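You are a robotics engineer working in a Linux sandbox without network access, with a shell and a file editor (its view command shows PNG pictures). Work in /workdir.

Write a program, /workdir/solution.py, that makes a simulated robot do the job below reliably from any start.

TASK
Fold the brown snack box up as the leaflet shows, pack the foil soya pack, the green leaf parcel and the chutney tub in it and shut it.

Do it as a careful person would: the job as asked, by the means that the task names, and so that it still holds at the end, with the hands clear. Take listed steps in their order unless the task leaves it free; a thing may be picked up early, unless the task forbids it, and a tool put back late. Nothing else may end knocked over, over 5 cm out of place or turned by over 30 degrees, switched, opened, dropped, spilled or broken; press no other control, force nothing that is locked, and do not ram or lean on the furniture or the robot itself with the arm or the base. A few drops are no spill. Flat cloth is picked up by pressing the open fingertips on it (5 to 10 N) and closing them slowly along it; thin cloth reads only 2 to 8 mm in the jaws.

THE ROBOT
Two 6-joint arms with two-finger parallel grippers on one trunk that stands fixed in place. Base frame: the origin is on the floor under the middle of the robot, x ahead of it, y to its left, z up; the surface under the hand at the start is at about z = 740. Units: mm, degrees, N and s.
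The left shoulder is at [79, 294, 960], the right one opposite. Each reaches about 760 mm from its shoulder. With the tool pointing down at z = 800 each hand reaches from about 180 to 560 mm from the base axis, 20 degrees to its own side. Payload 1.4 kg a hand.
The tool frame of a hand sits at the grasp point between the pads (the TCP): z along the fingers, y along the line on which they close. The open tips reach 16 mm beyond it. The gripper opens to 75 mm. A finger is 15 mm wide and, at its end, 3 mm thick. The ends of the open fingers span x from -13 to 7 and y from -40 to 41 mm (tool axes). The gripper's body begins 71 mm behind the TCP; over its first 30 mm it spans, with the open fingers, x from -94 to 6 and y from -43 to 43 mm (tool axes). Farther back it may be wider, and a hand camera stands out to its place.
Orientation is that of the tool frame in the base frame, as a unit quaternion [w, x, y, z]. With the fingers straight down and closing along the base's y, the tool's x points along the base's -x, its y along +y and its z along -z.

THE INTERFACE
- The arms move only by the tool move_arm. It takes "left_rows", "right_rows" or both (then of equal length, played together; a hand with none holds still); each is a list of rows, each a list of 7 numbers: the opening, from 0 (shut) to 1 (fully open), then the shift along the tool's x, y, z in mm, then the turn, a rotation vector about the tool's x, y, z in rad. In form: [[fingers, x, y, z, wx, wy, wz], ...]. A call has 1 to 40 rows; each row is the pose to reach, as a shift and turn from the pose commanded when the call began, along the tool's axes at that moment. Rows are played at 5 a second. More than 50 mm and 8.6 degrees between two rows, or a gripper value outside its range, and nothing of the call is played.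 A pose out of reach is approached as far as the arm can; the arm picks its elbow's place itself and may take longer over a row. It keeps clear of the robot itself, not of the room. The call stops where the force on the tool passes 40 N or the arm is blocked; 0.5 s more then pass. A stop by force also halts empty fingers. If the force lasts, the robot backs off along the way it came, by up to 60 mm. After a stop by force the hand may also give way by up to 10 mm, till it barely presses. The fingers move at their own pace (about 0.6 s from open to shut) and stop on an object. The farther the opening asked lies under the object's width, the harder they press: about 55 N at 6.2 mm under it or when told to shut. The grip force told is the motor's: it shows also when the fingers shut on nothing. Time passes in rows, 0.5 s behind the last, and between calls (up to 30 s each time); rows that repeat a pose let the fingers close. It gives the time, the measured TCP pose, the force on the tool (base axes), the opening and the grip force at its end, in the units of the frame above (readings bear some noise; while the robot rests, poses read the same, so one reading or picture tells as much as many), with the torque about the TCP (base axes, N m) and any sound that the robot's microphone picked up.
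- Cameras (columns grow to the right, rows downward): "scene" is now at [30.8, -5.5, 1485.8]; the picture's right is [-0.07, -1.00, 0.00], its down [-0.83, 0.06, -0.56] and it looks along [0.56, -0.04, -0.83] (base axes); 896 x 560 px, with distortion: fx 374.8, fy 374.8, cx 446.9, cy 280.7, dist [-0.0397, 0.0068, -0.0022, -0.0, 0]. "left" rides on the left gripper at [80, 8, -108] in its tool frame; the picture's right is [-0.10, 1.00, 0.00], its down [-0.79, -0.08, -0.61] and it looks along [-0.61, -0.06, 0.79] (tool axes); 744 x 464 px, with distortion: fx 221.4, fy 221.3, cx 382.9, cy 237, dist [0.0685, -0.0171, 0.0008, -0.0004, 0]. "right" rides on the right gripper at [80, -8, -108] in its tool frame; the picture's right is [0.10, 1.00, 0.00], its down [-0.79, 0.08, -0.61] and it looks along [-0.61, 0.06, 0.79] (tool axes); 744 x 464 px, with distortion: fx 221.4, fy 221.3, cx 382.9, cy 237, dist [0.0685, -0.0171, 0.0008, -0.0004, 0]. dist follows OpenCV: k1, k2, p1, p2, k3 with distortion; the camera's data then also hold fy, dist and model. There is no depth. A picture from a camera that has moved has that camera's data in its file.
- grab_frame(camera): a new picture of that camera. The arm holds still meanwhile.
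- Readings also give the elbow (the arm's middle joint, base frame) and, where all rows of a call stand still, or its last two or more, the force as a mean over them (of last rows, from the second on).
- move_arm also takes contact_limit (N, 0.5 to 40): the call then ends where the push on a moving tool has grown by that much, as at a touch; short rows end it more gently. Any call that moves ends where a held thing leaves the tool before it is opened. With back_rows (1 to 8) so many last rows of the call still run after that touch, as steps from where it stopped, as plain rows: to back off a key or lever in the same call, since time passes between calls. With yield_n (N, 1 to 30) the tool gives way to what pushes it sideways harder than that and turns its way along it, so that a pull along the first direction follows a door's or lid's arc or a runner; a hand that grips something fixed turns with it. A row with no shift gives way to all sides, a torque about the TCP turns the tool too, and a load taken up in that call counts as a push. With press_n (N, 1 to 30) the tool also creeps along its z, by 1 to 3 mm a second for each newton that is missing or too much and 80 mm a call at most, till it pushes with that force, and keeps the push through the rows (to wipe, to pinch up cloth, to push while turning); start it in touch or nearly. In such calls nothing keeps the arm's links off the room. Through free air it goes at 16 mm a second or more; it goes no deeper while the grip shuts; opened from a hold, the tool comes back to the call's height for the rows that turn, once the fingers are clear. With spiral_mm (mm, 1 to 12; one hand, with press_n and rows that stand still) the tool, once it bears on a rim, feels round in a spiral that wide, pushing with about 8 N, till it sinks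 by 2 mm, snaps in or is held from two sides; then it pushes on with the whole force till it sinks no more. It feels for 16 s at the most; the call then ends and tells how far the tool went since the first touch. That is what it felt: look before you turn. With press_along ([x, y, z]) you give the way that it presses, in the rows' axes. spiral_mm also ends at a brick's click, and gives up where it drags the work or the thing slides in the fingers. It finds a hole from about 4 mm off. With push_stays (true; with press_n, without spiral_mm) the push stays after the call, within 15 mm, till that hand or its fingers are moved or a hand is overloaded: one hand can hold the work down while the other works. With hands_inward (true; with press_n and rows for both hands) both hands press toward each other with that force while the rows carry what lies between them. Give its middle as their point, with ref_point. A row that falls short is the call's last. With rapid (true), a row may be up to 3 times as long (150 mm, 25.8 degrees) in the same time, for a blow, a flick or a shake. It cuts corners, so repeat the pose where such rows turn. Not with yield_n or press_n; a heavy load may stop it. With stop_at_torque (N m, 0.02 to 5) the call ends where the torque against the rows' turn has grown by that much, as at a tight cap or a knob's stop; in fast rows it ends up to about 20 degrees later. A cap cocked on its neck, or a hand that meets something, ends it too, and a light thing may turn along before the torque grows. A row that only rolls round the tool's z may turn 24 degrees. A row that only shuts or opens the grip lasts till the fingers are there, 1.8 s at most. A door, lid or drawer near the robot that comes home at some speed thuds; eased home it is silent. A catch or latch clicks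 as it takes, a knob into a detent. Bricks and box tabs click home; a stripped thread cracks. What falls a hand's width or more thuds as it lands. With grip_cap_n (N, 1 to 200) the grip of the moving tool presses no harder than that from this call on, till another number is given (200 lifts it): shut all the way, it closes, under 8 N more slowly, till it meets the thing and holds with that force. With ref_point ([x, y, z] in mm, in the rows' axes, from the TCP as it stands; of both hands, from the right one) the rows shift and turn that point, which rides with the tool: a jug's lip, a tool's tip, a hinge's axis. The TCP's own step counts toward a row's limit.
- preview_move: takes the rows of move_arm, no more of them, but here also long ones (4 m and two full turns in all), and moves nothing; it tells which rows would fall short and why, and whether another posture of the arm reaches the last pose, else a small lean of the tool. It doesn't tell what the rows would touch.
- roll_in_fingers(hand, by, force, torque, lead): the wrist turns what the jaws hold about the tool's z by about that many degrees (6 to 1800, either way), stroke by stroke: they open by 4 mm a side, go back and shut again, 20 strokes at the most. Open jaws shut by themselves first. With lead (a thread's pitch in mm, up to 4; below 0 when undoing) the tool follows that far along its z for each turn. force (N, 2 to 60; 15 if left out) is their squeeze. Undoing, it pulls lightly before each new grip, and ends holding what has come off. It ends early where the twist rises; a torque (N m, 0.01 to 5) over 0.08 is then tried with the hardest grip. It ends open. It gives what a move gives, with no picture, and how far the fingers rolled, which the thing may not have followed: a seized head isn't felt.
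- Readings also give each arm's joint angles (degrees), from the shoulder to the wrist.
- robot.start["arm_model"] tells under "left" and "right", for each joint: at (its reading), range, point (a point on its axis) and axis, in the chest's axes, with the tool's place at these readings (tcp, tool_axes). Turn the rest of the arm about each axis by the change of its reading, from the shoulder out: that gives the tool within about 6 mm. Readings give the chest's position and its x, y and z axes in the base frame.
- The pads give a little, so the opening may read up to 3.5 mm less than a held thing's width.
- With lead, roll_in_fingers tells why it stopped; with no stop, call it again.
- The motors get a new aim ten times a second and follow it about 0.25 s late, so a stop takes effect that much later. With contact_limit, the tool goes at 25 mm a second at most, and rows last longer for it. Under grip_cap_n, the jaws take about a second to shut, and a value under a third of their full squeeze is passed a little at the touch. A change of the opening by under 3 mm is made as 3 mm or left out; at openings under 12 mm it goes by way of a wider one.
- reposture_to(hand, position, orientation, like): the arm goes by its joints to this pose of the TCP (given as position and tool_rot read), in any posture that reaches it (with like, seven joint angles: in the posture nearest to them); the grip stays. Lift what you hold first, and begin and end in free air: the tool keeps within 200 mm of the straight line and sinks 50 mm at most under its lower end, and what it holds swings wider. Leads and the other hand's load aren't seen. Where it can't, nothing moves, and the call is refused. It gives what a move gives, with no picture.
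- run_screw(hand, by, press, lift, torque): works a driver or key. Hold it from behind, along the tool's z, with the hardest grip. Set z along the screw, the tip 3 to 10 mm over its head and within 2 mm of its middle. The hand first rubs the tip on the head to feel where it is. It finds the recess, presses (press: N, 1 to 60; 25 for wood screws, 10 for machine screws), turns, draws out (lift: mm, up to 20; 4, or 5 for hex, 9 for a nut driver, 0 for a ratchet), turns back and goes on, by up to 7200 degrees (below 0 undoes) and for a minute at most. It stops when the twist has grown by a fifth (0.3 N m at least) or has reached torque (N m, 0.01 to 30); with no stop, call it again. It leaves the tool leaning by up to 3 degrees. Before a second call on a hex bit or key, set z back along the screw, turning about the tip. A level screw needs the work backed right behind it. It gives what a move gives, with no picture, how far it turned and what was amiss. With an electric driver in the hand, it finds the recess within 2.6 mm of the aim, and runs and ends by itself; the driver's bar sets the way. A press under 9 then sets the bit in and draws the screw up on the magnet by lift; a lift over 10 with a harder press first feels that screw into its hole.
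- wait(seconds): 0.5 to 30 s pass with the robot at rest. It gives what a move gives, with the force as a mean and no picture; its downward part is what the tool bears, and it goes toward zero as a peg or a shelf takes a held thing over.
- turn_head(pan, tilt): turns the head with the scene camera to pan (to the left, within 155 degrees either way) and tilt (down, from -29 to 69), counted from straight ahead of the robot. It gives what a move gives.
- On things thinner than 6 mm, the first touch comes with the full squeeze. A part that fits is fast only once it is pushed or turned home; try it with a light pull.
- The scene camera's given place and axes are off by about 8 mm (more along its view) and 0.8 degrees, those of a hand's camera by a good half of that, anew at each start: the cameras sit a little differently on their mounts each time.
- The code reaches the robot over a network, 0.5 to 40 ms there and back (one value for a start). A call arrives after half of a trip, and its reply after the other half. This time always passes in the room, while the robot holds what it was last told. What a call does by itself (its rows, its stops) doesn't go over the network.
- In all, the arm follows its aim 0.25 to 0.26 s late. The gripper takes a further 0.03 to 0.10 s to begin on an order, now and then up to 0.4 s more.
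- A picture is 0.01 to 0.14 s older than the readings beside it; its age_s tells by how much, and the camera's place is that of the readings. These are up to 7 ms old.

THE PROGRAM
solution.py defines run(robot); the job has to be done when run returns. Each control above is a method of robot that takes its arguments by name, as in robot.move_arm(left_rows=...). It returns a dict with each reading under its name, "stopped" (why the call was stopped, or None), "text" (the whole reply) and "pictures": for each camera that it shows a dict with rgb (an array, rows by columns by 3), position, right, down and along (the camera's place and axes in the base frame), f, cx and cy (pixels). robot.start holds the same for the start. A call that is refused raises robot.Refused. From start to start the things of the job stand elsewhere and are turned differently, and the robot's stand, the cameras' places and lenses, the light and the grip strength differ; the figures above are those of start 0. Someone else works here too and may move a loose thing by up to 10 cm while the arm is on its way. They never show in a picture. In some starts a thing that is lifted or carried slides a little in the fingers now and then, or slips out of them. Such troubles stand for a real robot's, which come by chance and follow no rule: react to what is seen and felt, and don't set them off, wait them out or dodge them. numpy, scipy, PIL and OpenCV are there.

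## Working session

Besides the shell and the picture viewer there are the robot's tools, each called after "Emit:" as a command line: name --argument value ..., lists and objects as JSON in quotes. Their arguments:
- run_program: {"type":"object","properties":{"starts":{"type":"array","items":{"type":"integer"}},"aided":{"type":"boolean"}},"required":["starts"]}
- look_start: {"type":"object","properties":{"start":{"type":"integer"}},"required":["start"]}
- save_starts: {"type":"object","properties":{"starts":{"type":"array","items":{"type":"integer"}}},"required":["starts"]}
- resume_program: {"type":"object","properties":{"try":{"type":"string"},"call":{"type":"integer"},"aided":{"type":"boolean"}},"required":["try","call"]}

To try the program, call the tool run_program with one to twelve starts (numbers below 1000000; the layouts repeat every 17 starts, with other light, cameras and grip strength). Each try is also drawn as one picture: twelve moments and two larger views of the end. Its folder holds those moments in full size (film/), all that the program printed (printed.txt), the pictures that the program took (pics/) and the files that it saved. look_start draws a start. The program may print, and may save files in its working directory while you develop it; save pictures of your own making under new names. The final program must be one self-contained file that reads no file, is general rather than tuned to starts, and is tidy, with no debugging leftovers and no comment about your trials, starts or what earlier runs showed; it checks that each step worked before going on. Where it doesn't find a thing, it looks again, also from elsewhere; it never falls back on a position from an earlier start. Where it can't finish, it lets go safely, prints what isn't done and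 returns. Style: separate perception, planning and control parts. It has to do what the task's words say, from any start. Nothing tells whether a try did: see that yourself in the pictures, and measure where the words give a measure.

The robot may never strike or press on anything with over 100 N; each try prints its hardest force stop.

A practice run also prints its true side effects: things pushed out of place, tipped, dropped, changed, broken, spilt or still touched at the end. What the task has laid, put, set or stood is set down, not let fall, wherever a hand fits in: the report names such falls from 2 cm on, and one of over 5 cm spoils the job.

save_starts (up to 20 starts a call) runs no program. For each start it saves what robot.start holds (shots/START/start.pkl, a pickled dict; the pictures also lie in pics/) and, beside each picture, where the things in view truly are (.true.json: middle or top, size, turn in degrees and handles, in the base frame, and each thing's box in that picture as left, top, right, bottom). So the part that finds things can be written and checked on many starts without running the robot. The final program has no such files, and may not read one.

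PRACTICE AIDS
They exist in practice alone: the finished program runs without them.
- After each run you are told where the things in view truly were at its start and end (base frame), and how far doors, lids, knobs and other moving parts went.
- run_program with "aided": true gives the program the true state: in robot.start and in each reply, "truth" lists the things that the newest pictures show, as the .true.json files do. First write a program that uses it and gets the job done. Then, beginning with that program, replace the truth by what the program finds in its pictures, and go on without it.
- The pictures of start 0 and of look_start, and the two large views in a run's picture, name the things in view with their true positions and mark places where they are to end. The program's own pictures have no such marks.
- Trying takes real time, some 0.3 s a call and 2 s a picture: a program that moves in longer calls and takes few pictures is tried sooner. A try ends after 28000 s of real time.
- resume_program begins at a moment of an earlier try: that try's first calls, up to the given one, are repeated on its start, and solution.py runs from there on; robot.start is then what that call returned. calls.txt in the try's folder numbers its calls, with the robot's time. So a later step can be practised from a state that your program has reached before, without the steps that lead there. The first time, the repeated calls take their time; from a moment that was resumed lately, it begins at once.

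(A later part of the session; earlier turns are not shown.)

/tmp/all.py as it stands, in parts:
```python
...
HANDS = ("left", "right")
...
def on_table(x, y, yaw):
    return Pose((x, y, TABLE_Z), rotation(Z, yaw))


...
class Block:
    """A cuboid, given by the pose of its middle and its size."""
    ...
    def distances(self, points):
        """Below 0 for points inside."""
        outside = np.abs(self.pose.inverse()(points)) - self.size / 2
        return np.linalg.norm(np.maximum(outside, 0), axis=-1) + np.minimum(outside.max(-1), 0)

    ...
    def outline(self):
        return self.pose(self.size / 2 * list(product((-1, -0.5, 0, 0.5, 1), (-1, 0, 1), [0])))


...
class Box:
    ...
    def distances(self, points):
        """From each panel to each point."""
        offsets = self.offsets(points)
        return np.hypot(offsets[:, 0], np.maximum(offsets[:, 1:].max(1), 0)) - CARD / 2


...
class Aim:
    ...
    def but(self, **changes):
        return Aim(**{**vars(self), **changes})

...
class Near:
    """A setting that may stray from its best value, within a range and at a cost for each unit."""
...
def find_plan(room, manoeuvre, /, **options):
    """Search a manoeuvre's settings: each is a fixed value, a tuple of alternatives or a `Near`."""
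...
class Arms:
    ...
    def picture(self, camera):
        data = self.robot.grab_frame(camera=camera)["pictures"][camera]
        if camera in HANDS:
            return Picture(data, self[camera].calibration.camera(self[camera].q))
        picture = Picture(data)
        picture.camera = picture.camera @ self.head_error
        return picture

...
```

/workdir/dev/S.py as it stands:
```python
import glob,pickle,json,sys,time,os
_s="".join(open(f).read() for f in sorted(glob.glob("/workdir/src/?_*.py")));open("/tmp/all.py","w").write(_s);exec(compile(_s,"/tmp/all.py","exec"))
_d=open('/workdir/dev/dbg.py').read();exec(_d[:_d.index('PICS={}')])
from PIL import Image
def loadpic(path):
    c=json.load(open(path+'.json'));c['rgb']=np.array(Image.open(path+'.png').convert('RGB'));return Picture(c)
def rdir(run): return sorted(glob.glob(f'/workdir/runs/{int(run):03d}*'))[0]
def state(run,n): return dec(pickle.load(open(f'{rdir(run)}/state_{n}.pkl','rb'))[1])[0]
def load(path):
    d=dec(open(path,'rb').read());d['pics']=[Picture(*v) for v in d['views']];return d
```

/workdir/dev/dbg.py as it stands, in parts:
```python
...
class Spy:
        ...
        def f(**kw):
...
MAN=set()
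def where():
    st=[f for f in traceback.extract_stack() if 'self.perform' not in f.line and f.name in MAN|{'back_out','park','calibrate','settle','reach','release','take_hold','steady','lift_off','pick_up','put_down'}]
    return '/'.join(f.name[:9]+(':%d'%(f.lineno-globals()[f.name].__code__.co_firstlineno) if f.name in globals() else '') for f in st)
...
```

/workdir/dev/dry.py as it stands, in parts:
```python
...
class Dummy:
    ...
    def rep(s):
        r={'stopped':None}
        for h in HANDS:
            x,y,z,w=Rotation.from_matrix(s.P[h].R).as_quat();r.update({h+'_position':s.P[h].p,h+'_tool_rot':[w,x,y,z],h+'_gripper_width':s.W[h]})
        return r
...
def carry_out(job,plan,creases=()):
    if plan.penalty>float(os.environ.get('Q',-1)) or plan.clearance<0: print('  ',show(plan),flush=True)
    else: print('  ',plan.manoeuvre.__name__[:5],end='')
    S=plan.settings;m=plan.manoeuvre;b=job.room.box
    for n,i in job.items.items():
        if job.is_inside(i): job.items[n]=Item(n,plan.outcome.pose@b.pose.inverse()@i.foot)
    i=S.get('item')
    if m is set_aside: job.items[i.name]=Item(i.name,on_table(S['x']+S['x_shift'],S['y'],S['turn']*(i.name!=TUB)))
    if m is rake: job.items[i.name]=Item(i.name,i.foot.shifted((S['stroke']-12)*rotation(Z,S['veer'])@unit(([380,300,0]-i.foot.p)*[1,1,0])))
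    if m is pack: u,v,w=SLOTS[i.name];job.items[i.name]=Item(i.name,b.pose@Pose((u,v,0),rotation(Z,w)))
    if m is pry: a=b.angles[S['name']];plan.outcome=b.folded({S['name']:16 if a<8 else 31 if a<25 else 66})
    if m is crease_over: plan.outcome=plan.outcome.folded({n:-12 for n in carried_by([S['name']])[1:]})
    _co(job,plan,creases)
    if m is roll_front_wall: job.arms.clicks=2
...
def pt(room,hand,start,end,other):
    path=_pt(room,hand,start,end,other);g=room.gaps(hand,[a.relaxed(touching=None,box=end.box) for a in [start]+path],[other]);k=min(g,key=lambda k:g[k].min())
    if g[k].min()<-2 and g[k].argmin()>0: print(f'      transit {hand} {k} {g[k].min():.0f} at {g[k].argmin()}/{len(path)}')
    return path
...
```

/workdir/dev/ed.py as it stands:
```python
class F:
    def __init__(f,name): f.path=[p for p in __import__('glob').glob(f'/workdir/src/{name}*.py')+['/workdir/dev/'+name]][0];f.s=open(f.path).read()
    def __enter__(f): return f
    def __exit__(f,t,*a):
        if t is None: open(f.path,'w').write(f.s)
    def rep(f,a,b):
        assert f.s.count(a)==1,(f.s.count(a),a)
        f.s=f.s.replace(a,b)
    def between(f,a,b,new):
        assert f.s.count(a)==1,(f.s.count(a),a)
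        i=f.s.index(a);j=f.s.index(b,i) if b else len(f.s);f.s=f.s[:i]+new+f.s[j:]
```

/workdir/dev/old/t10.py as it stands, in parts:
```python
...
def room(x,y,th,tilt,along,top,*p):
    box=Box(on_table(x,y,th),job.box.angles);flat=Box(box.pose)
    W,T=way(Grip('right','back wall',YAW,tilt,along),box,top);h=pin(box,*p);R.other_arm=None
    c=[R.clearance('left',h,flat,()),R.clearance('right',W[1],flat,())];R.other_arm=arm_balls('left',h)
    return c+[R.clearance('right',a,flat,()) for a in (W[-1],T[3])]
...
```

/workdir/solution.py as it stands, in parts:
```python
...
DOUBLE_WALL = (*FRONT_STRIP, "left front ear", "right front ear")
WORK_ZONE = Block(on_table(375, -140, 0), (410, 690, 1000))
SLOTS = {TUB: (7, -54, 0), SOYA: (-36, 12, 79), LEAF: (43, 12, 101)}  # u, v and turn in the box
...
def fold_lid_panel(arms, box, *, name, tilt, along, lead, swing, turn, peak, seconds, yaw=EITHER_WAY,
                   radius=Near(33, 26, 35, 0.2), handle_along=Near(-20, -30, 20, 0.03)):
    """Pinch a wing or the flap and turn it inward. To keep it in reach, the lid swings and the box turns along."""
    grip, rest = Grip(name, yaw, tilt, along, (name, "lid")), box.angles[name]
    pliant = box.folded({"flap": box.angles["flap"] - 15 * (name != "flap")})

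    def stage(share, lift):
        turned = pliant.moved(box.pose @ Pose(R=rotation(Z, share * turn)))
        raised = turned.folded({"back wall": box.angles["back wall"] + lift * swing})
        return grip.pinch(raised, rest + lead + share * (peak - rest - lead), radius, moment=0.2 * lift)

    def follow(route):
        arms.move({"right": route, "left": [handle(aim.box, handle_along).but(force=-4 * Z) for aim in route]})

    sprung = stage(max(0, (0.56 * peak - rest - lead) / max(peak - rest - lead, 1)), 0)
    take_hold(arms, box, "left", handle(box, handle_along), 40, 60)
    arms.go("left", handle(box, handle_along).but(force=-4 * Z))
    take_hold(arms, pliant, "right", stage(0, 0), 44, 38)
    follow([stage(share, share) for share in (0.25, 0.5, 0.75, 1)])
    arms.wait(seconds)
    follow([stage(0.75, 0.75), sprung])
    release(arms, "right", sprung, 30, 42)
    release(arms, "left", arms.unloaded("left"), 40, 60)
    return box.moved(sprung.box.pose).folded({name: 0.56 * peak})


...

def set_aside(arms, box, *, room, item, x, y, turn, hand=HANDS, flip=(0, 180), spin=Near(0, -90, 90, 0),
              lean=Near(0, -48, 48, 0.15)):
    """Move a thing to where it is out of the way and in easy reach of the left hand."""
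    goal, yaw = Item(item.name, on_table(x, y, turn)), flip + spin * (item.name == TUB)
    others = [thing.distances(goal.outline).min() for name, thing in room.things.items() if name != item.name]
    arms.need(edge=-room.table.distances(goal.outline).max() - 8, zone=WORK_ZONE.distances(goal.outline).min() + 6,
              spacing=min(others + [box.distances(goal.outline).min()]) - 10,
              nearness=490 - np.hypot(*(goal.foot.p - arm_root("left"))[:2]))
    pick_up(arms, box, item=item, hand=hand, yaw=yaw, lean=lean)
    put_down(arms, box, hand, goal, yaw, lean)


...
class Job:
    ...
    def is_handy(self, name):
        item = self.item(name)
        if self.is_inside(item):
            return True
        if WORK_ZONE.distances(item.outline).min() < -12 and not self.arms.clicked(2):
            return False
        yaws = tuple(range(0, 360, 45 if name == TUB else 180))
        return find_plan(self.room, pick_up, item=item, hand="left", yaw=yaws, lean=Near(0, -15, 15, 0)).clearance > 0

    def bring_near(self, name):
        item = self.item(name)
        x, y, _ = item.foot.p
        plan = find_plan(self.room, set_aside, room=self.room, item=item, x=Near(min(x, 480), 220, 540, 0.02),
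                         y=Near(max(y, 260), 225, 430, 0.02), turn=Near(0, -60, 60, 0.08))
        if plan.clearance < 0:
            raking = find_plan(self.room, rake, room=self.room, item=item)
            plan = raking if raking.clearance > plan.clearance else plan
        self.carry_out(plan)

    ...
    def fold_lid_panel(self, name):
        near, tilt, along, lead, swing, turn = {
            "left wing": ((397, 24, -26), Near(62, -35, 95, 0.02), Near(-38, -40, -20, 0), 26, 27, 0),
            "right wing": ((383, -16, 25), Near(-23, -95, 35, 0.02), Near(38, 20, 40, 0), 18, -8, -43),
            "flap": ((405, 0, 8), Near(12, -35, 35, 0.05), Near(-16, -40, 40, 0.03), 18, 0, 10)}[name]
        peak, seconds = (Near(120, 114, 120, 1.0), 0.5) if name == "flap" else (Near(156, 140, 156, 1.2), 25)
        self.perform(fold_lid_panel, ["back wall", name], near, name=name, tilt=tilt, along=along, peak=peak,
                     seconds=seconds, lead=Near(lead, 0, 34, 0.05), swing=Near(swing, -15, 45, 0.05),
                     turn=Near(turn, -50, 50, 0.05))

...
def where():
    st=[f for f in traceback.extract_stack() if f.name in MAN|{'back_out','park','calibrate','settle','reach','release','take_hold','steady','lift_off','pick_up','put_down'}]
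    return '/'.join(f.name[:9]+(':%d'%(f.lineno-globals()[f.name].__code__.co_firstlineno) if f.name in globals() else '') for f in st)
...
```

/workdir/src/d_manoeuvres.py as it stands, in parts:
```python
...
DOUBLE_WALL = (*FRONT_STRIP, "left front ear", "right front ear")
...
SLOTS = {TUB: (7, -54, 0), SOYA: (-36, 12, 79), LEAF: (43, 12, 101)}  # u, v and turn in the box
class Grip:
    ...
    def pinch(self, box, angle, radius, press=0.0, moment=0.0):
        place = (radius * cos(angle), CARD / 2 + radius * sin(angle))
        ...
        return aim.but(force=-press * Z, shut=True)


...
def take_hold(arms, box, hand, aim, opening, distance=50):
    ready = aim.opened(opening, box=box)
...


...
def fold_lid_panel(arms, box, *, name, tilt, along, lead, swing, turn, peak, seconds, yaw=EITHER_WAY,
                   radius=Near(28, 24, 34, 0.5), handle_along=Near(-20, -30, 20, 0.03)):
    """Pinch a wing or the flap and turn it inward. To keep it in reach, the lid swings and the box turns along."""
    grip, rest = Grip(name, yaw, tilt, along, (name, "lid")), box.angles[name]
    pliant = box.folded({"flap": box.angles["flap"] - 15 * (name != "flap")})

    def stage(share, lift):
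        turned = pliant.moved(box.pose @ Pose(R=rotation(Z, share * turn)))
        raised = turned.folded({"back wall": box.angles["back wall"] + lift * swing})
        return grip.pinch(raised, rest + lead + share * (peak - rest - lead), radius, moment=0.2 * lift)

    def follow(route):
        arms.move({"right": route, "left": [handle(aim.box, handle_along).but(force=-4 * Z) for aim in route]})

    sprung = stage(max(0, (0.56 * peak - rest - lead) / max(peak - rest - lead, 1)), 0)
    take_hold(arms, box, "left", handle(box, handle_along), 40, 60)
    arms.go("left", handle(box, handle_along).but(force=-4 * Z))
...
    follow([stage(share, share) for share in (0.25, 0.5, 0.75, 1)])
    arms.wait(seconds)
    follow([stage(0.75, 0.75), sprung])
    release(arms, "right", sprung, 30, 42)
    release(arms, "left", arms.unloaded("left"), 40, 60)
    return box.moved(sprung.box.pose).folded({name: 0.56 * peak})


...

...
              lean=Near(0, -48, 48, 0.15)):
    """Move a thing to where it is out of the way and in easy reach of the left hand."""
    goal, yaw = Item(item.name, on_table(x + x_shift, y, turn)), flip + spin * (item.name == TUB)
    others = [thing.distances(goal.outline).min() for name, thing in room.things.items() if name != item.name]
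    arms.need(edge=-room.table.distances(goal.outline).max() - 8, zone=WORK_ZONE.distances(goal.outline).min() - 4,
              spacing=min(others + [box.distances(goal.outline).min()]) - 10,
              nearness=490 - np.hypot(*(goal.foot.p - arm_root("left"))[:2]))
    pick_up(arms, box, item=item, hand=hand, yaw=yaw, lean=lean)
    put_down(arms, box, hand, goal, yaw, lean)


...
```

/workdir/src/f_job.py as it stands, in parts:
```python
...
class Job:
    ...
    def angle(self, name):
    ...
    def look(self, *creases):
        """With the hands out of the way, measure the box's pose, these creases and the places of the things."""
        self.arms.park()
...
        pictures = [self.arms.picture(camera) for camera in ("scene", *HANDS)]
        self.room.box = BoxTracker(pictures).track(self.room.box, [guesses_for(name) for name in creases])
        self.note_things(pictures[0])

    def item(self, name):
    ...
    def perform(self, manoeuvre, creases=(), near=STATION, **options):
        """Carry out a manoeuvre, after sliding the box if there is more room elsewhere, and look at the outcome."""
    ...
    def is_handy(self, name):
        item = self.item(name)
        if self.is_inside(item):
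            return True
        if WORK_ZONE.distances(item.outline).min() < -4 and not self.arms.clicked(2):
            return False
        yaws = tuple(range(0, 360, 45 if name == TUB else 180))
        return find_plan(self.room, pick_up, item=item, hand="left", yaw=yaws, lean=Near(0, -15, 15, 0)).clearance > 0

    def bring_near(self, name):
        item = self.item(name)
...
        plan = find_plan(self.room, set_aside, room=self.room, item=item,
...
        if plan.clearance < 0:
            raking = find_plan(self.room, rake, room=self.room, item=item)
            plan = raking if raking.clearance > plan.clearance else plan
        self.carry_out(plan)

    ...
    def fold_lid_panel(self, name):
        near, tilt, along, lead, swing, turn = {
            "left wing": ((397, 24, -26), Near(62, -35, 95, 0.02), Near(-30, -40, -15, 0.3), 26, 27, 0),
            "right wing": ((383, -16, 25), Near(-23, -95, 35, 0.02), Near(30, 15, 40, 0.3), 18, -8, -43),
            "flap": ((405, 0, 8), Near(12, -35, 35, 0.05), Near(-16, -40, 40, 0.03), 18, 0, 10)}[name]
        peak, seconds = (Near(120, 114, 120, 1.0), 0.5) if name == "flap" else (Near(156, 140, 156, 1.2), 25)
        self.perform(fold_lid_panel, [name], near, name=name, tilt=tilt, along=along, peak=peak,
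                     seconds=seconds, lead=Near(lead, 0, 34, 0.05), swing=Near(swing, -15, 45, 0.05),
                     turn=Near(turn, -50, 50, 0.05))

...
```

View /workdir/runs/075_start6/film.png

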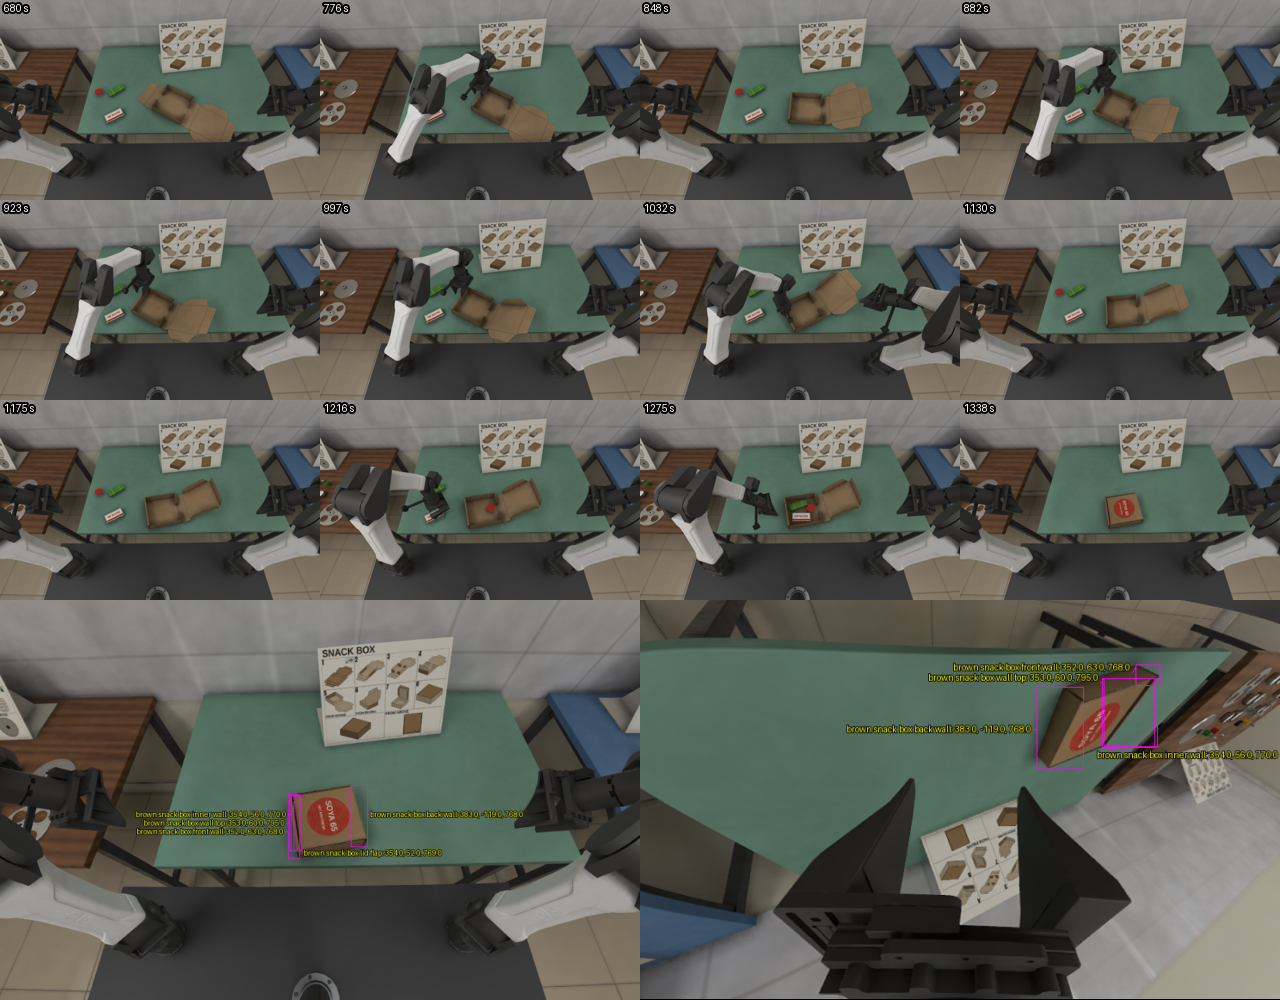

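```bash
cd /workdir/dev; python - <<'EOF'
from ed import F
with F('d') as f:
    f.rep('WORK_ZONE = Block(on_table(375, -140, 0), (410, 690, 1000))','WORK_ZONE = Block(on_table(375, -155, 0), (410, 660, 1000))')
    f.rep('zone=WORK_ZONE.distances(goal.outline).min() + 6','zone=WORK_ZONE.distances(goal.outline).min() - 4')
    f.rep('def set_aside(arms, box, *, room, item, x, y, turn, hand=HANDS, flip=(0, 180), spin=Near(0, -90, 90, 0),\n              lean=Near(0, -48, 48, 0.15)):',
          'def set_aside(arms, box, *, room, item, y, x=(490, 420, 350, 280), x_shift=Near(0, -45, 45, 0.02),\n              turn=Near(0, -60, 60, 0.08), hand=HANDS, flip=(0, 180), spin=Near(0, -90, 90, 0),\n              lean=Near(0, -48, 48, 0.15)):')
    f.rep('on_table(x, y, turn)), flip','on_table(x + x_shift, y, turn)), flip')
    f.rep('take_hold(arms, pliant, "right", stage(0, 0), 44, 38)','take_hold(arms, pliant, "right", stage(0, 0).but(place=grip.pinch(box, rest + lead / 4, radius).place), 48, 38)')
    f.rep('radius=Near(33, 26, 35, 0.2)','radius=Near(28, 24, 34, 0.5)')
with F('f') as f:
    f.rep('WORK_ZONE.distances(item.outline).min() < -12','WORK_ZONE.distances(item.outline).min() < -4')
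    f.between('        x, y, _ = item.foot.p\n','        if plan.clearance < 0:','''        edge = self.room.table.outline[:, 1].max()
        plan = find_plan(self.room, set_aside, room=self.room, item=item,
                         y=Near(min(max(item.foot.p[1], 260), edge - 50), 190, 430, 0.02))
''')
    f.rep('Near(-38, -40, -20, 0)','Near(-30, -40, -15, 0.3)');f.rep('Near(38, 20, 40, 0)','Near(30, 15, 40, 0.3)')
    f.rep('''        pictures = [self.arms.picture(camera) for camera in ("scene", *HANDS)]
''','''        if self.angle("back wall") > 5:  # the open lid sinks slowly
            creases = dict.fromkeys(("back wall", *creases))
        pictures = [self.arms.picture(camera) for camera in ("scene", *HANDS)]
''')
    f.rep('self.perform(fold_lid_panel, ["back wall", name], near','self.perform(fold_lid_panel, [name], near')
with F('dry.py') as f:
    f.rep("on_table(S['x'],S['y']","on_table(S['x']+S['x_shift'],S['y']")
    f.rep("if g[k].min()<-2:","if g[k].min()<-2 and g[k].argmin()>0:")
with F('dbg.py') as f:
    f.rep("st=[f for f in traceback.extract_stack() if f.name in MAN|","st=[f for f in traceback.extract_stack() if 'self.perform' not in f.line and f.name in MAN|")
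EOF
(OMP_NUM_THREADS=1 Q=18 python dry.py 10,8,4,16 > /tmp/d1.txt 2>&1 &  OMP_NUM_THREADS=1 Q=18 python dry.py 11,13,7,9 >/tmp/d2.txt 2>&1; wait); cat /tmp/d1.txt /tmp/d2.txt | sed 's/   */ /g'| cut -c1-330
```

```text
LAYOUT 10 table 248.0 306.0 leaflet [ 627. -553.] -20 225
 set_a set_a rake rake rake rake rake rake rake rake rakeFAILED the chutney tub cannot be brought into reach
 calls 75 rows 653 cpu 18
LAYOUT 8 table 281.0 351.0 leaflet [ 746. -159.] -4 421
 set_a set_a rake rake rake rake rake set_a pry right yaw90 tilt-12 lean24 RS P25 
 pry right yaw90 tilt-17 lean25 RS P25 
 pry right yaw90 tilt-15 lean24 RS P26 
 slide creas pry pry pry creas slide fold_ fold_ fold_ fold_ slide roll_ slide raise slide fold_ slide fold_ fold_ pack pack pack shut_ calls 410 rows 3544 cpu 80
LAYOUT 4 table 148.0 421.0 leaflet [ 513. -211.] 13 442
 set_a set_a set_a pry pry pry creas slide pry pry pry creas slide fold_ fold_ fold_ fold_ slide right yaw-90 along4 percent96 ->(369,3,-17) RS P12 BAL:-0
 roll_front_wall along35 side_yaw90 side_tilt11 side_along-29 top_yaw180 top_turn21 top_tilt17 top_lean22 top_along-61 P40 leaflet:0 OA:0 stand:1
 transit right other arm -4 at 25/35
 raise fold_ slide fold_ fold_ pack pack pack shut_ calls 362 rows 3159 cpu 84
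LAYOUT 16 table 191.0 454.0 leaflet [ 593. -133.] 12 425
 set_a pry pry pry creas slide pry pry pry creas slide fold_ fold_ fold_ fold_ slide roll_ slide raise slide fold_ slide fold_ fold_ pack pack pack shut_ calls 359 rows 3109 cpu 66
LAYOUT 11 table 292.0 294.0 leaflet [ 728. -204.] 1 305
 set_a set_a rake rake rake rake rake rake rake rake rakeFAILED the green leaf parcel cannot be brought into reach
 calls 75 rows 644 cpu 19
LAYOUT 13 table 144.0 411.0 leaflet [ 603. -102.] 1 436
 set_a set_a pry pry pry creas slide pry pry pry creas slide fold_ fold_ fold_ fold_ slide roll_ slide raise slide fold_ slide fold_ fold_ pack pack flip0 end180 spin-90 turn62 lean10 soya(253,271,-18) P54 RS:-8 stand:-0
 pack shut_ calls 370 rows 3208 cpu 70
LAYOUT 7 table 188.0 520.0 leaflet [628. 33.] -19 452
 pry pry pry creas slide pry pry pry creas slide fold_ fold_ fold_ fold_ slide roll_ slide raise slide fold_ slide fold_ fold_ pack pack pack shut_ calls 349 rows 3123 cpu 67
LAYOUT 9 table 178.0 347.0 leaflet [ 522. -453.] -27 422
 set_a set_a set_a pry pry pry creas slide pry pry pry creas slide fold_ fold_ fold_ fold_ slide roll_ slide raise slide fold_ slide fold_ fold_ pack pack pack shut_ calls 380 rows 3246 cpu 65
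```

```bash
cd /workdir; ls; ls dev; wc -l src/*; ls runs | tail -5
```

```text
dev
pics
runs
shots
solution.py
src
start0
L
S.py
T
build.py
cal.pkl
cal3.pkl
cf.py
col.py
dbg.py
dry.py
ed.py
fake.py
fing.py
lg.py
lib0.py
log.pkl
maps.py
mont.py
old
old_src
one.py
outl.py
p1.py
pnp.py
shots.pkl
show.py
step.py
trk.py
vis.py
w.py
wc.py
  373 src/a_geometry.py
  371 src/b_perception.py
  321 src/c_planning.py
  407 src/d_manoeuvres.py
  243 src/e_control.py
  260 src/f_job.py
 1975 total
071_start6
072_start6
073_start6
074_start6
075_start6
```

```bash
cd /workdir; cat src/a_geometry.py
```

```text
"""Fold a snack box from its flat blank, pack three items in it and shut it.

The file has five parts: geometry (poses, the arms, the box), perception, planning, control and
the job itself. Units are mm, degrees and N.
"""
import re
from contextlib import suppress
from functools import cached_property, lru_cache
from itertools import product

import cv2
import numpy as np
from scipy.ndimage import map_coordinates
from scipy.spatial.transform import Rotation

# ======================================================================================
# Geometry: poses, arm kinematics and the model of the box
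# ======================================================================================

X, Y, Z = np.eye(3)
HANDS = ("left", "right")
SIDE = {"left": 1, "right": -1}
OTHER = {"left": "right", "right": "left"}
TABLE_Z = 740.0
JAW_SPAN = 75.0
TIP_LENGTH = 16.0


class Failed(Exception):
    """A step of the job could not be done."""


def unit(vectors):
    vectors = np.asarray(vectors, float)
    return vectors / (np.linalg.norm(vectors, axis=-1, keepdims=True) + 1e-12)


def dot(first, second):
    return np.sum(first * second, -1, keepdims=True)


def sin(degrees):
    return np.sin(np.radians(degrees))


def cos(degrees):
    return np.cos(np.radians(degrees))


def acos(ratio):
    return np.degrees(np.arccos(np.clip(ratio, -1, 1)))


def atan2(y, x):
    return np.degrees(np.arctan2(y, x))


def wrap(degrees, period=360):
    return (degrees + period / 2) % period - period / 2


def rotation(axis, degrees=1.0):
    return cv2.Rodrigues(np.radians(np.asarray(axis, float) * degrees))[0]


class Pose:
    """A rigid transform. Calling it maps points; `@` composes."""

    def __init__(self, p=(0, 0, 0), R=None):
        self.p = np.array(p, float)
        self.R = np.eye(3) if R is None else R

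    def __call__(self, points):
        return np.asarray(points, float) @ self.R.T + self.p

    def __matmul__(self, other):
        return Pose(self(other.p), self.R @ other.R)

    def inverse(self):
        return Pose(-self.R.T @ self.p, self.R.T)

    def shifted(self, shift):
        return Pose(self.p + shift, self.R)

    def nudged(self, step):
        """This pose after a shift and a turn along its own axes."""
        return self @ Pose(step[:3], rotation(step[3:]))

    def step_to(self, other):
        turn = Rotation.from_matrix(self.R.T @ other.R).as_rotvec()
        return np.r_[self.R.T @ (other.p - self.p), np.degrees(turn)]

    @property
    def yaw(self):
        return atan2(self.R[1, 0], self.R[0, 0])


def on_table(x, y, yaw):
    return Pose((x, y, TABLE_Z), rotation(Z, yaw))


def turn_about(point, axis, degrees):
    R = rotation(axis, degrees)
    return Pose(point - R @ np.asarray(point, float), R)


class Block:
    """A cuboid, given by the pose of its middle and its size."""

    def __init__(self, pose, size):
        self.pose, self.size = pose, np.array(size, float)

    def distances(self, points):
        """Below 0 for points inside."""
        outside = np.abs(self.pose.inverse()(points)) - self.size / 2
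        return np.linalg.norm(np.maximum(outside, 0), axis=-1) + np.minimum(outside.max(-1), 0)

    @property
    def outline(self):
        return self.pose(self.size / 2 * list(product((-1, -0.5, 0, 0.5, 1), (-1, 0, 1), [0])))


# ---- the arms ----
# These functions take one pose or a stack of them.

JOINT_RANGE = np.array([[-148, 173], [-88, 118], [2, 175], [-88, 88], [2, 178], [-118, 118]])
JOINT_STIFFNESS = np.array([80, 80, 80, 10, 10, 10.0])  # N m / rad
UPPER_ARM, FOREARM, WRIST_LINK, ELBOW_BEND = 264.0, 252.2, 74.0, 13.77
WRIST_IN_TOOL = np.array([-44.0, 0.0, -166.3])


def arm_root(hand):
    return np.array([60.0, 300.0 * SIDE[hand], 960.0])


def arm_chain(hand, joints):
    """The tool's pose, and a point on and the direction of each joint's axis."""
    side, q = SIDE[hand], np.transpose(joints)[..., None]
    radial, lateral = X * cos(q[0]) - side * Y * sin(q[0]), Y * cos(q[0]) + side * X * sin(q[0])

    def link(pitch):
        return radial * sin(pitch) + Z * cos(pitch)

    shoulder = arm_root(hand) + 20 * radial
    elbow = shoulder + UPPER_ARM * link(q[1])
    knuckle = elbow + FOREARM * link(q[1] + q[2] - ELBOW_BEND)
    ahead, across = link(q[1] + q[2] + q[3]), link(q[1] + q[2] + q[3] + 90)
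    wrist = knuckle + WRIST_LINK * ahead
    swing, roll = side * (90 - q[4]), -side * q[5]
    sideways, fingers = lateral * cos(swing) + ahead * sin(swing), ahead * cos(swing) - lateral * sin(swing)
    R = np.stack([across * cos(roll) + sideways * sin(roll), sideways * cos(roll) - across * sin(roll), fingers], -1)
    points = np.stack(np.broadcast_arrays(arm_root(hand), shoulder, elbow, knuckle, wrist, wrist), -2)
    axes = np.stack(np.broadcast_arrays(-side * Z, lateral, lateral, lateral, -side * across, -side * fingers), -2)
    return Pose(wrist - R @ WRIST_IN_TOOL, R), points, axes


def arm_joints(hand, tool, offsets=0.0):
    """The joint readings for a tool pose, and how far they stay inside the arm's limits."""
    side = SIDE[hand]
    wrist = tool.p + tool.R @ WRIST_IN_TOOL - arm_root(hand)
    heading = atan2(wrist[..., 1:2], wrist[..., :1])
    radial, lateral = X * cos(heading) + Y * sin(heading), Y * cos(heading) - X * sin(heading)
    fingers = tool.R[..., 2]
    pitch = atan2(dot(fingers, radial), fingers[..., 2:]) % 360
    reach, height = dot(wrist, radial) - WRIST_LINK * sin(pitch) - 20, wrist[..., 2:] - WRIST_LINK * cos(pitch)
    span = np.hypot(reach, height)
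    shoulder = 90 - atan2(height, reach) - acos((UPPER_ARM**2 + span**2 - FOREARM**2) / (2 * UPPER_ARM * span))
    elbow = 180 + ELBOW_BEND - acos((UPPER_ARM**2 + FOREARM**2 - span**2) / (2 * UPPER_ARM * FOREARM))
    across = radial * cos(pitch) - Z * sin(pitch)
    q = np.concatenate([-side * heading, shoulder, elbow, pitch - shoulder - elbow,
                        90 + side * (90 - acos(dot(fingers, lateral))),
                        side * atan2(dot(across, tool.R[..., 1]), dot(across, tool.R[..., 0]))], -1) - offsets
    margins = [q - JOINT_RANGE[:, 0], JOINT_RANGE[:, 1] - q, (UPPER_ARM + FOREARM - span) / 2]
    return q, np.concatenate(margins, -1).min(-1)


def load_strain(hand, joints, point, force, moment):
    """The degrees by which the joints give when a point of the tool exerts a force and a moment (N m)."""
    tool, points, axes = arm_chain(hand, joints)
    place = tool.p + (tool.R @ point[..., None])[..., 0]
    moments = np.cross(place[..., None, :] - points, force[..., None, :]) / 1000 + moment[..., None, :]
    return np.degrees(np.sum(moments * axes, -1) / JOINT_STIFFNESS)


# ---- the box ----
# Its frame lies on the table under the middle of the base: u across the box toward its left side,
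# v toward the front wall, z up.

CARD = 3.0
SIDE_U, SIDE_EDGE, EAR_V, EAR_END = 86.7, 139.1, 88.0, 148.1
WALL_V, WALL_TOP_V, INNER_V, INNER_END = 91.5, 144.5, 151.5, 202.5
LID_V, FLAP_V, FLAP_END, WING_U, WING_EDGE = -145.0, -317.5, -361.3, 82.0, 126.7

HALF_OUTLINE = [(30.5, 202.4), (32, 205.4), (62, 205.4), (63.5, 202.4), (80.9, 202.4), (83.7, 151.5),
                (89.5, 148.1), (127.3, 148.1), (137.3, 128), (137.3, 89), (139.1, 88), (139.1, -88), (137.2, -89),
                (137.2, -128), (127.3, -148.1), (100, -148.1), (90, -149), (98.9, -158.1), (109, -169),
                (119, -184.7), (126.7, -200.3), (126.7, -292.8), (84.1, -309.4), (76.9, -317.4), (65.4, -361.3)]
OUTLINE = np.array(HALF_OUTLINE + [(-u, v) for u, v in HALF_OUTLINE[::-1]], float)


def outline_samples(spacing=4.0):
    """Points along the straight stretches of the blank's outline, with their outward normals."""
    points, normals = [], []
    for a, b in zip(OUTLINE, np.roll(OUTLINE, -1, 0)):
        length, along = np.linalg.norm(b - a), unit(b - a)
        if length > 14:
            for s in np.linspace(3, length - 3, int(length / spacing)):
                points.append([*(a + s * along), 0])
                normals.append([-along[1], along[0], 0])
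    return np.array(points), np.array(normals)


class Panel:
    """A flat part of the blank that turns about a crease on its parent."""

    def __init__(self, parent, crease, heading, corners):
        self.parent = parent
        self.crease = Pose((*crease, 0), rotation(Z, heading))  # x leads out along the unfolded panel
        self.corners = np.array([(u, v, CARD / 2) for u, v in corners], float)
        self.length = self.crease.inverse()(self.corners)[:, 0].max()
        normals = unit(np.cross(np.roll(self.corners, -1, 0) - self.corners, Z))
        self.normals = normals * np.sign(np.sum(normals * (self.corners - self.corners.mean(0)), 1))[:, None]
        edges = np.c_[self.normals, -np.sum(self.corners * self.normals, 1)]
        self.planes = np.vstack([[0, 0, 1, -CARD / 2], np.resize(edges, (6, 4))])  # its own, then those of its edges


def make_panels():
    def strip(v0, half0, v1, half1):
        return [(half0, v0), (half1, v1), (-half1, v1), (-half0, v0)]

    panels = {
        "base": Panel(None, (0, 0), 0, strip(-WALL_V, SIDE_U, WALL_V, SIDE_U)),
        "front wall": Panel("base", (0, WALL_V), 90, strip(WALL_V, 88, WALL_TOP_V, 88)),
        "wall top": Panel("front wall", (0, WALL_TOP_V), 90, strip(WALL_TOP_V, 84, INNER_V, 84)),
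        "inner wall": Panel("wall top", (0, INNER_V), 90, strip(INNER_V, 83.7, INNER_END, 81)),
        "back wall": Panel("base", (0, -WALL_V), -90, strip(-WALL_V, 86.7, LID_V, 86.7)),
        "lid": Panel("back wall", (0, LID_V), -90, strip(LID_V, WING_U, FLAP_V, WING_U)),
        "flap": Panel("lid", (0, FLAP_V), -90, strip(FLAP_V, 77, FLAP_END, 65.4)),
    }
    wing = [(WING_U, -150), (99, -158), (119, -185), (WING_EDGE, -200), (WING_EDGE, -293), (WING_U, -310)]
    ear = [(89.5, EAR_V), (137.3, EAR_V), (137.3, 128), (127.3, EAR_END), (89.5, EAR_END)]
    for name, sign in (("left", 1), ("right", -1)):
        heading = 90 - 90 * sign
        side = [(SIDE_U, EAR_V), (SIDE_EDGE, EAR_V), (SIDE_EDGE, -EAR_V), (SIDE_U, -EAR_V)]
        panels[name + " side"] = Panel("base", (sign * SIDE_U, 0), heading, np.multiply(side, [sign, 1]))
        panels[name + " wing"] = Panel("lid", (sign * WING_U, -246), heading, np.multiply(wing, [sign, 1]))
        for end, way in (("front", 1), ("back", -1)):
            panels[f"{name} {end} ear"] = Panel(name + " side", (sign * 113.4, way * EAR_V), 90 * way,
                                                np.multiply(ear, [sign, way]))
    return panels


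PANELS = make_panels()
SIDES = ("right side", "left side")
FRONT_STRIP = ("front wall", "wall top", "inner wall")
LID_PARTS = ("back wall", "lid", "flap", "left wing", "right wing")


def carried_by(names):
    """These panels and all that hang on them."""
    children = [name for name, panel in PANELS.items() if panel.parent in names]
    return [*names, *carried_by(children)] if children else list(names)


@lru_cache(maxsize=20000)
def folded_panel(name, angles):
    """A panel's placement, planes and corners in the box's frame, for the creases from it down to the base."""
    panel, placement = PANELS[name], Pose()
    if panel.parent:
        fold = turn_about(panel.crease(CARD / 2 * Z), -panel.crease.R[:, 1], angles[0])
        placement = folded_panel(panel.parent, angles[1:])[0] @ fold
    normals = panel.planes[:, :3] @ placement.R.T
    return placement, np.c_[normals, panel.planes[:, 3] - normals @ placement.p], placement(panel.corners)


class Box:
    """Where the box lies and how far each of its creases is folded."""

    def __init__(self, pose, angles=None):
        self.pose = pose
        self.angles = {**dict.fromkeys(PANELS, 0.0), **(angles or {})}

    def folded(self, angles):
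        return Box(self.pose, {**self.angles, **angles})

    def moved(self, pose):
        return Box(pose, self.angles)

    def lineage(self, name):
        return () if name == "base" else (self.angles[name], *self.lineage(PANELS[name].parent))

    def placement(self, name):
        """Maps points of the flat blank on this panel to where they are now."""
        return self.pose @ folded_panel(name, self.lineage(name))[0]

    def crease(self, name, along=0.0):
        """The frame of a panel's crease, fixed to its parent: x outward, y along it, z to the inside."""
        return self.placement(PANELS[name].parent) @ PANELS[name].crease @ Pose(along * Y)

    def corners(self, name):
        return self.placement(name)(PANELS[name].corners)

    @cached_property
    def parts(self):
        return [folded_panel(name, self.lineage(name)) for name in PANELS]

    @cached_property
    def raised(self):
        """For each panel, whether it stands off the table."""
        return np.array([corners[:, 2].max() > 8 for _, _, corners in self.parts])

    @property
    def landmarks(self):
        """Points a little inside the base, and the lid if that lies flat, at which no table should be seen."""
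        flat = [name for name, raised in zip(PANELS, self.raised) if name in ("base", "lid") and not raised]
        rings = [0.85 * corners + 0.15 * corners.mean(0) for corners in map(self.corners, flat)]
        return np.vstack([np.linspace(ring, np.roll(ring, 1, 0), 10, endpoint=False).reshape(-1, 3) for ring in rings])

    def offsets(self, points):
        """For each panel and point: its height over the panel, then how far it is beyond each edge."""
        planes = np.array([planes for _, planes, _ in self.parts])
        return planes[..., :3] @ self.pose.inverse()(points).T + planes[..., 3:]

    def distances(self, points):
        """From each panel to each point."""
        offsets = self.offsets(points)
        return np.hypot(offsets[:, 0], np.maximum(offsets[:, 1:].max(1), 0)) - CARD / 2


class Rim:
    """Points along the edges and creases of all panels."""

    def __init__(self, spacing):
        rows, self.names = [], []
        for name, panel in PANELS.items():
            hinges = [child.crease.inverse() for child in PANELS.values() if child.parent == name]
            for a, b, normal in zip(panel.corners, np.roll(panel.corners, -1, 0), panel.normals):
                count = int(np.linalg.norm(b - a) / spacing)
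                if all(abs(hinge((a + b) / 2)[0]) > 1 for hinge in hinges):
                    on_crease = abs(panel.crease.inverse()((a + b) / 2)[0]) < 1
                    rows += [(a + (k + 0.5) / count * (b - a), unit(b - a), normal, on_crease) for k in range(count)]
                    self.names += [name] * count
        self.points, self.along, self.outward, self.on_crease = map(np.array, zip(*rows))
        self.owner = np.array([list(PANELS).index(name) for name in self.names])

    def of(self, box):
        """The points on a box, with the directions along the edge and out of the panel."""
        R = box.pose.R @ np.array([placement.R for placement, _, _ in box.parts])
        p = box.pose([placement.p for placement, _, _ in box.parts])
        points, along, outward = np.einsum("nij,knj->kni", R[self.owner], [self.points, self.along, self.outward])
        return points + p[self.owner], along, outward


COARSE_RIM = Rim(22.0)


# ---- the things to pack ----

ITEM_HEIGHT = 21.0
TUB, SOYA, LEAF = "chutney tub", "foil soya pack", "green leaf parcel"
ITEM_SIZES = {TUB: (48.0, 48.0), SOYA: (106.0, 54.0), LEAF: (110.0, 40.0)}


class Item(Block):
    """One of the things to pack. Its foot is the pose under its middle, x along its length."""

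    def __init__(self, name, foot):
        super().__init__(foot.shifted(ITEM_HEIGHT / 2 * Z), (*ITEM_SIZES[name], ITEM_HEIGHT))
        self.name, self.foot, self.width = name, foot, ITEM_SIZES[name][1]

    @property
    def landmarks(self):
        return Block(self.pose, self.size - [26, 18, 0]).outline
```

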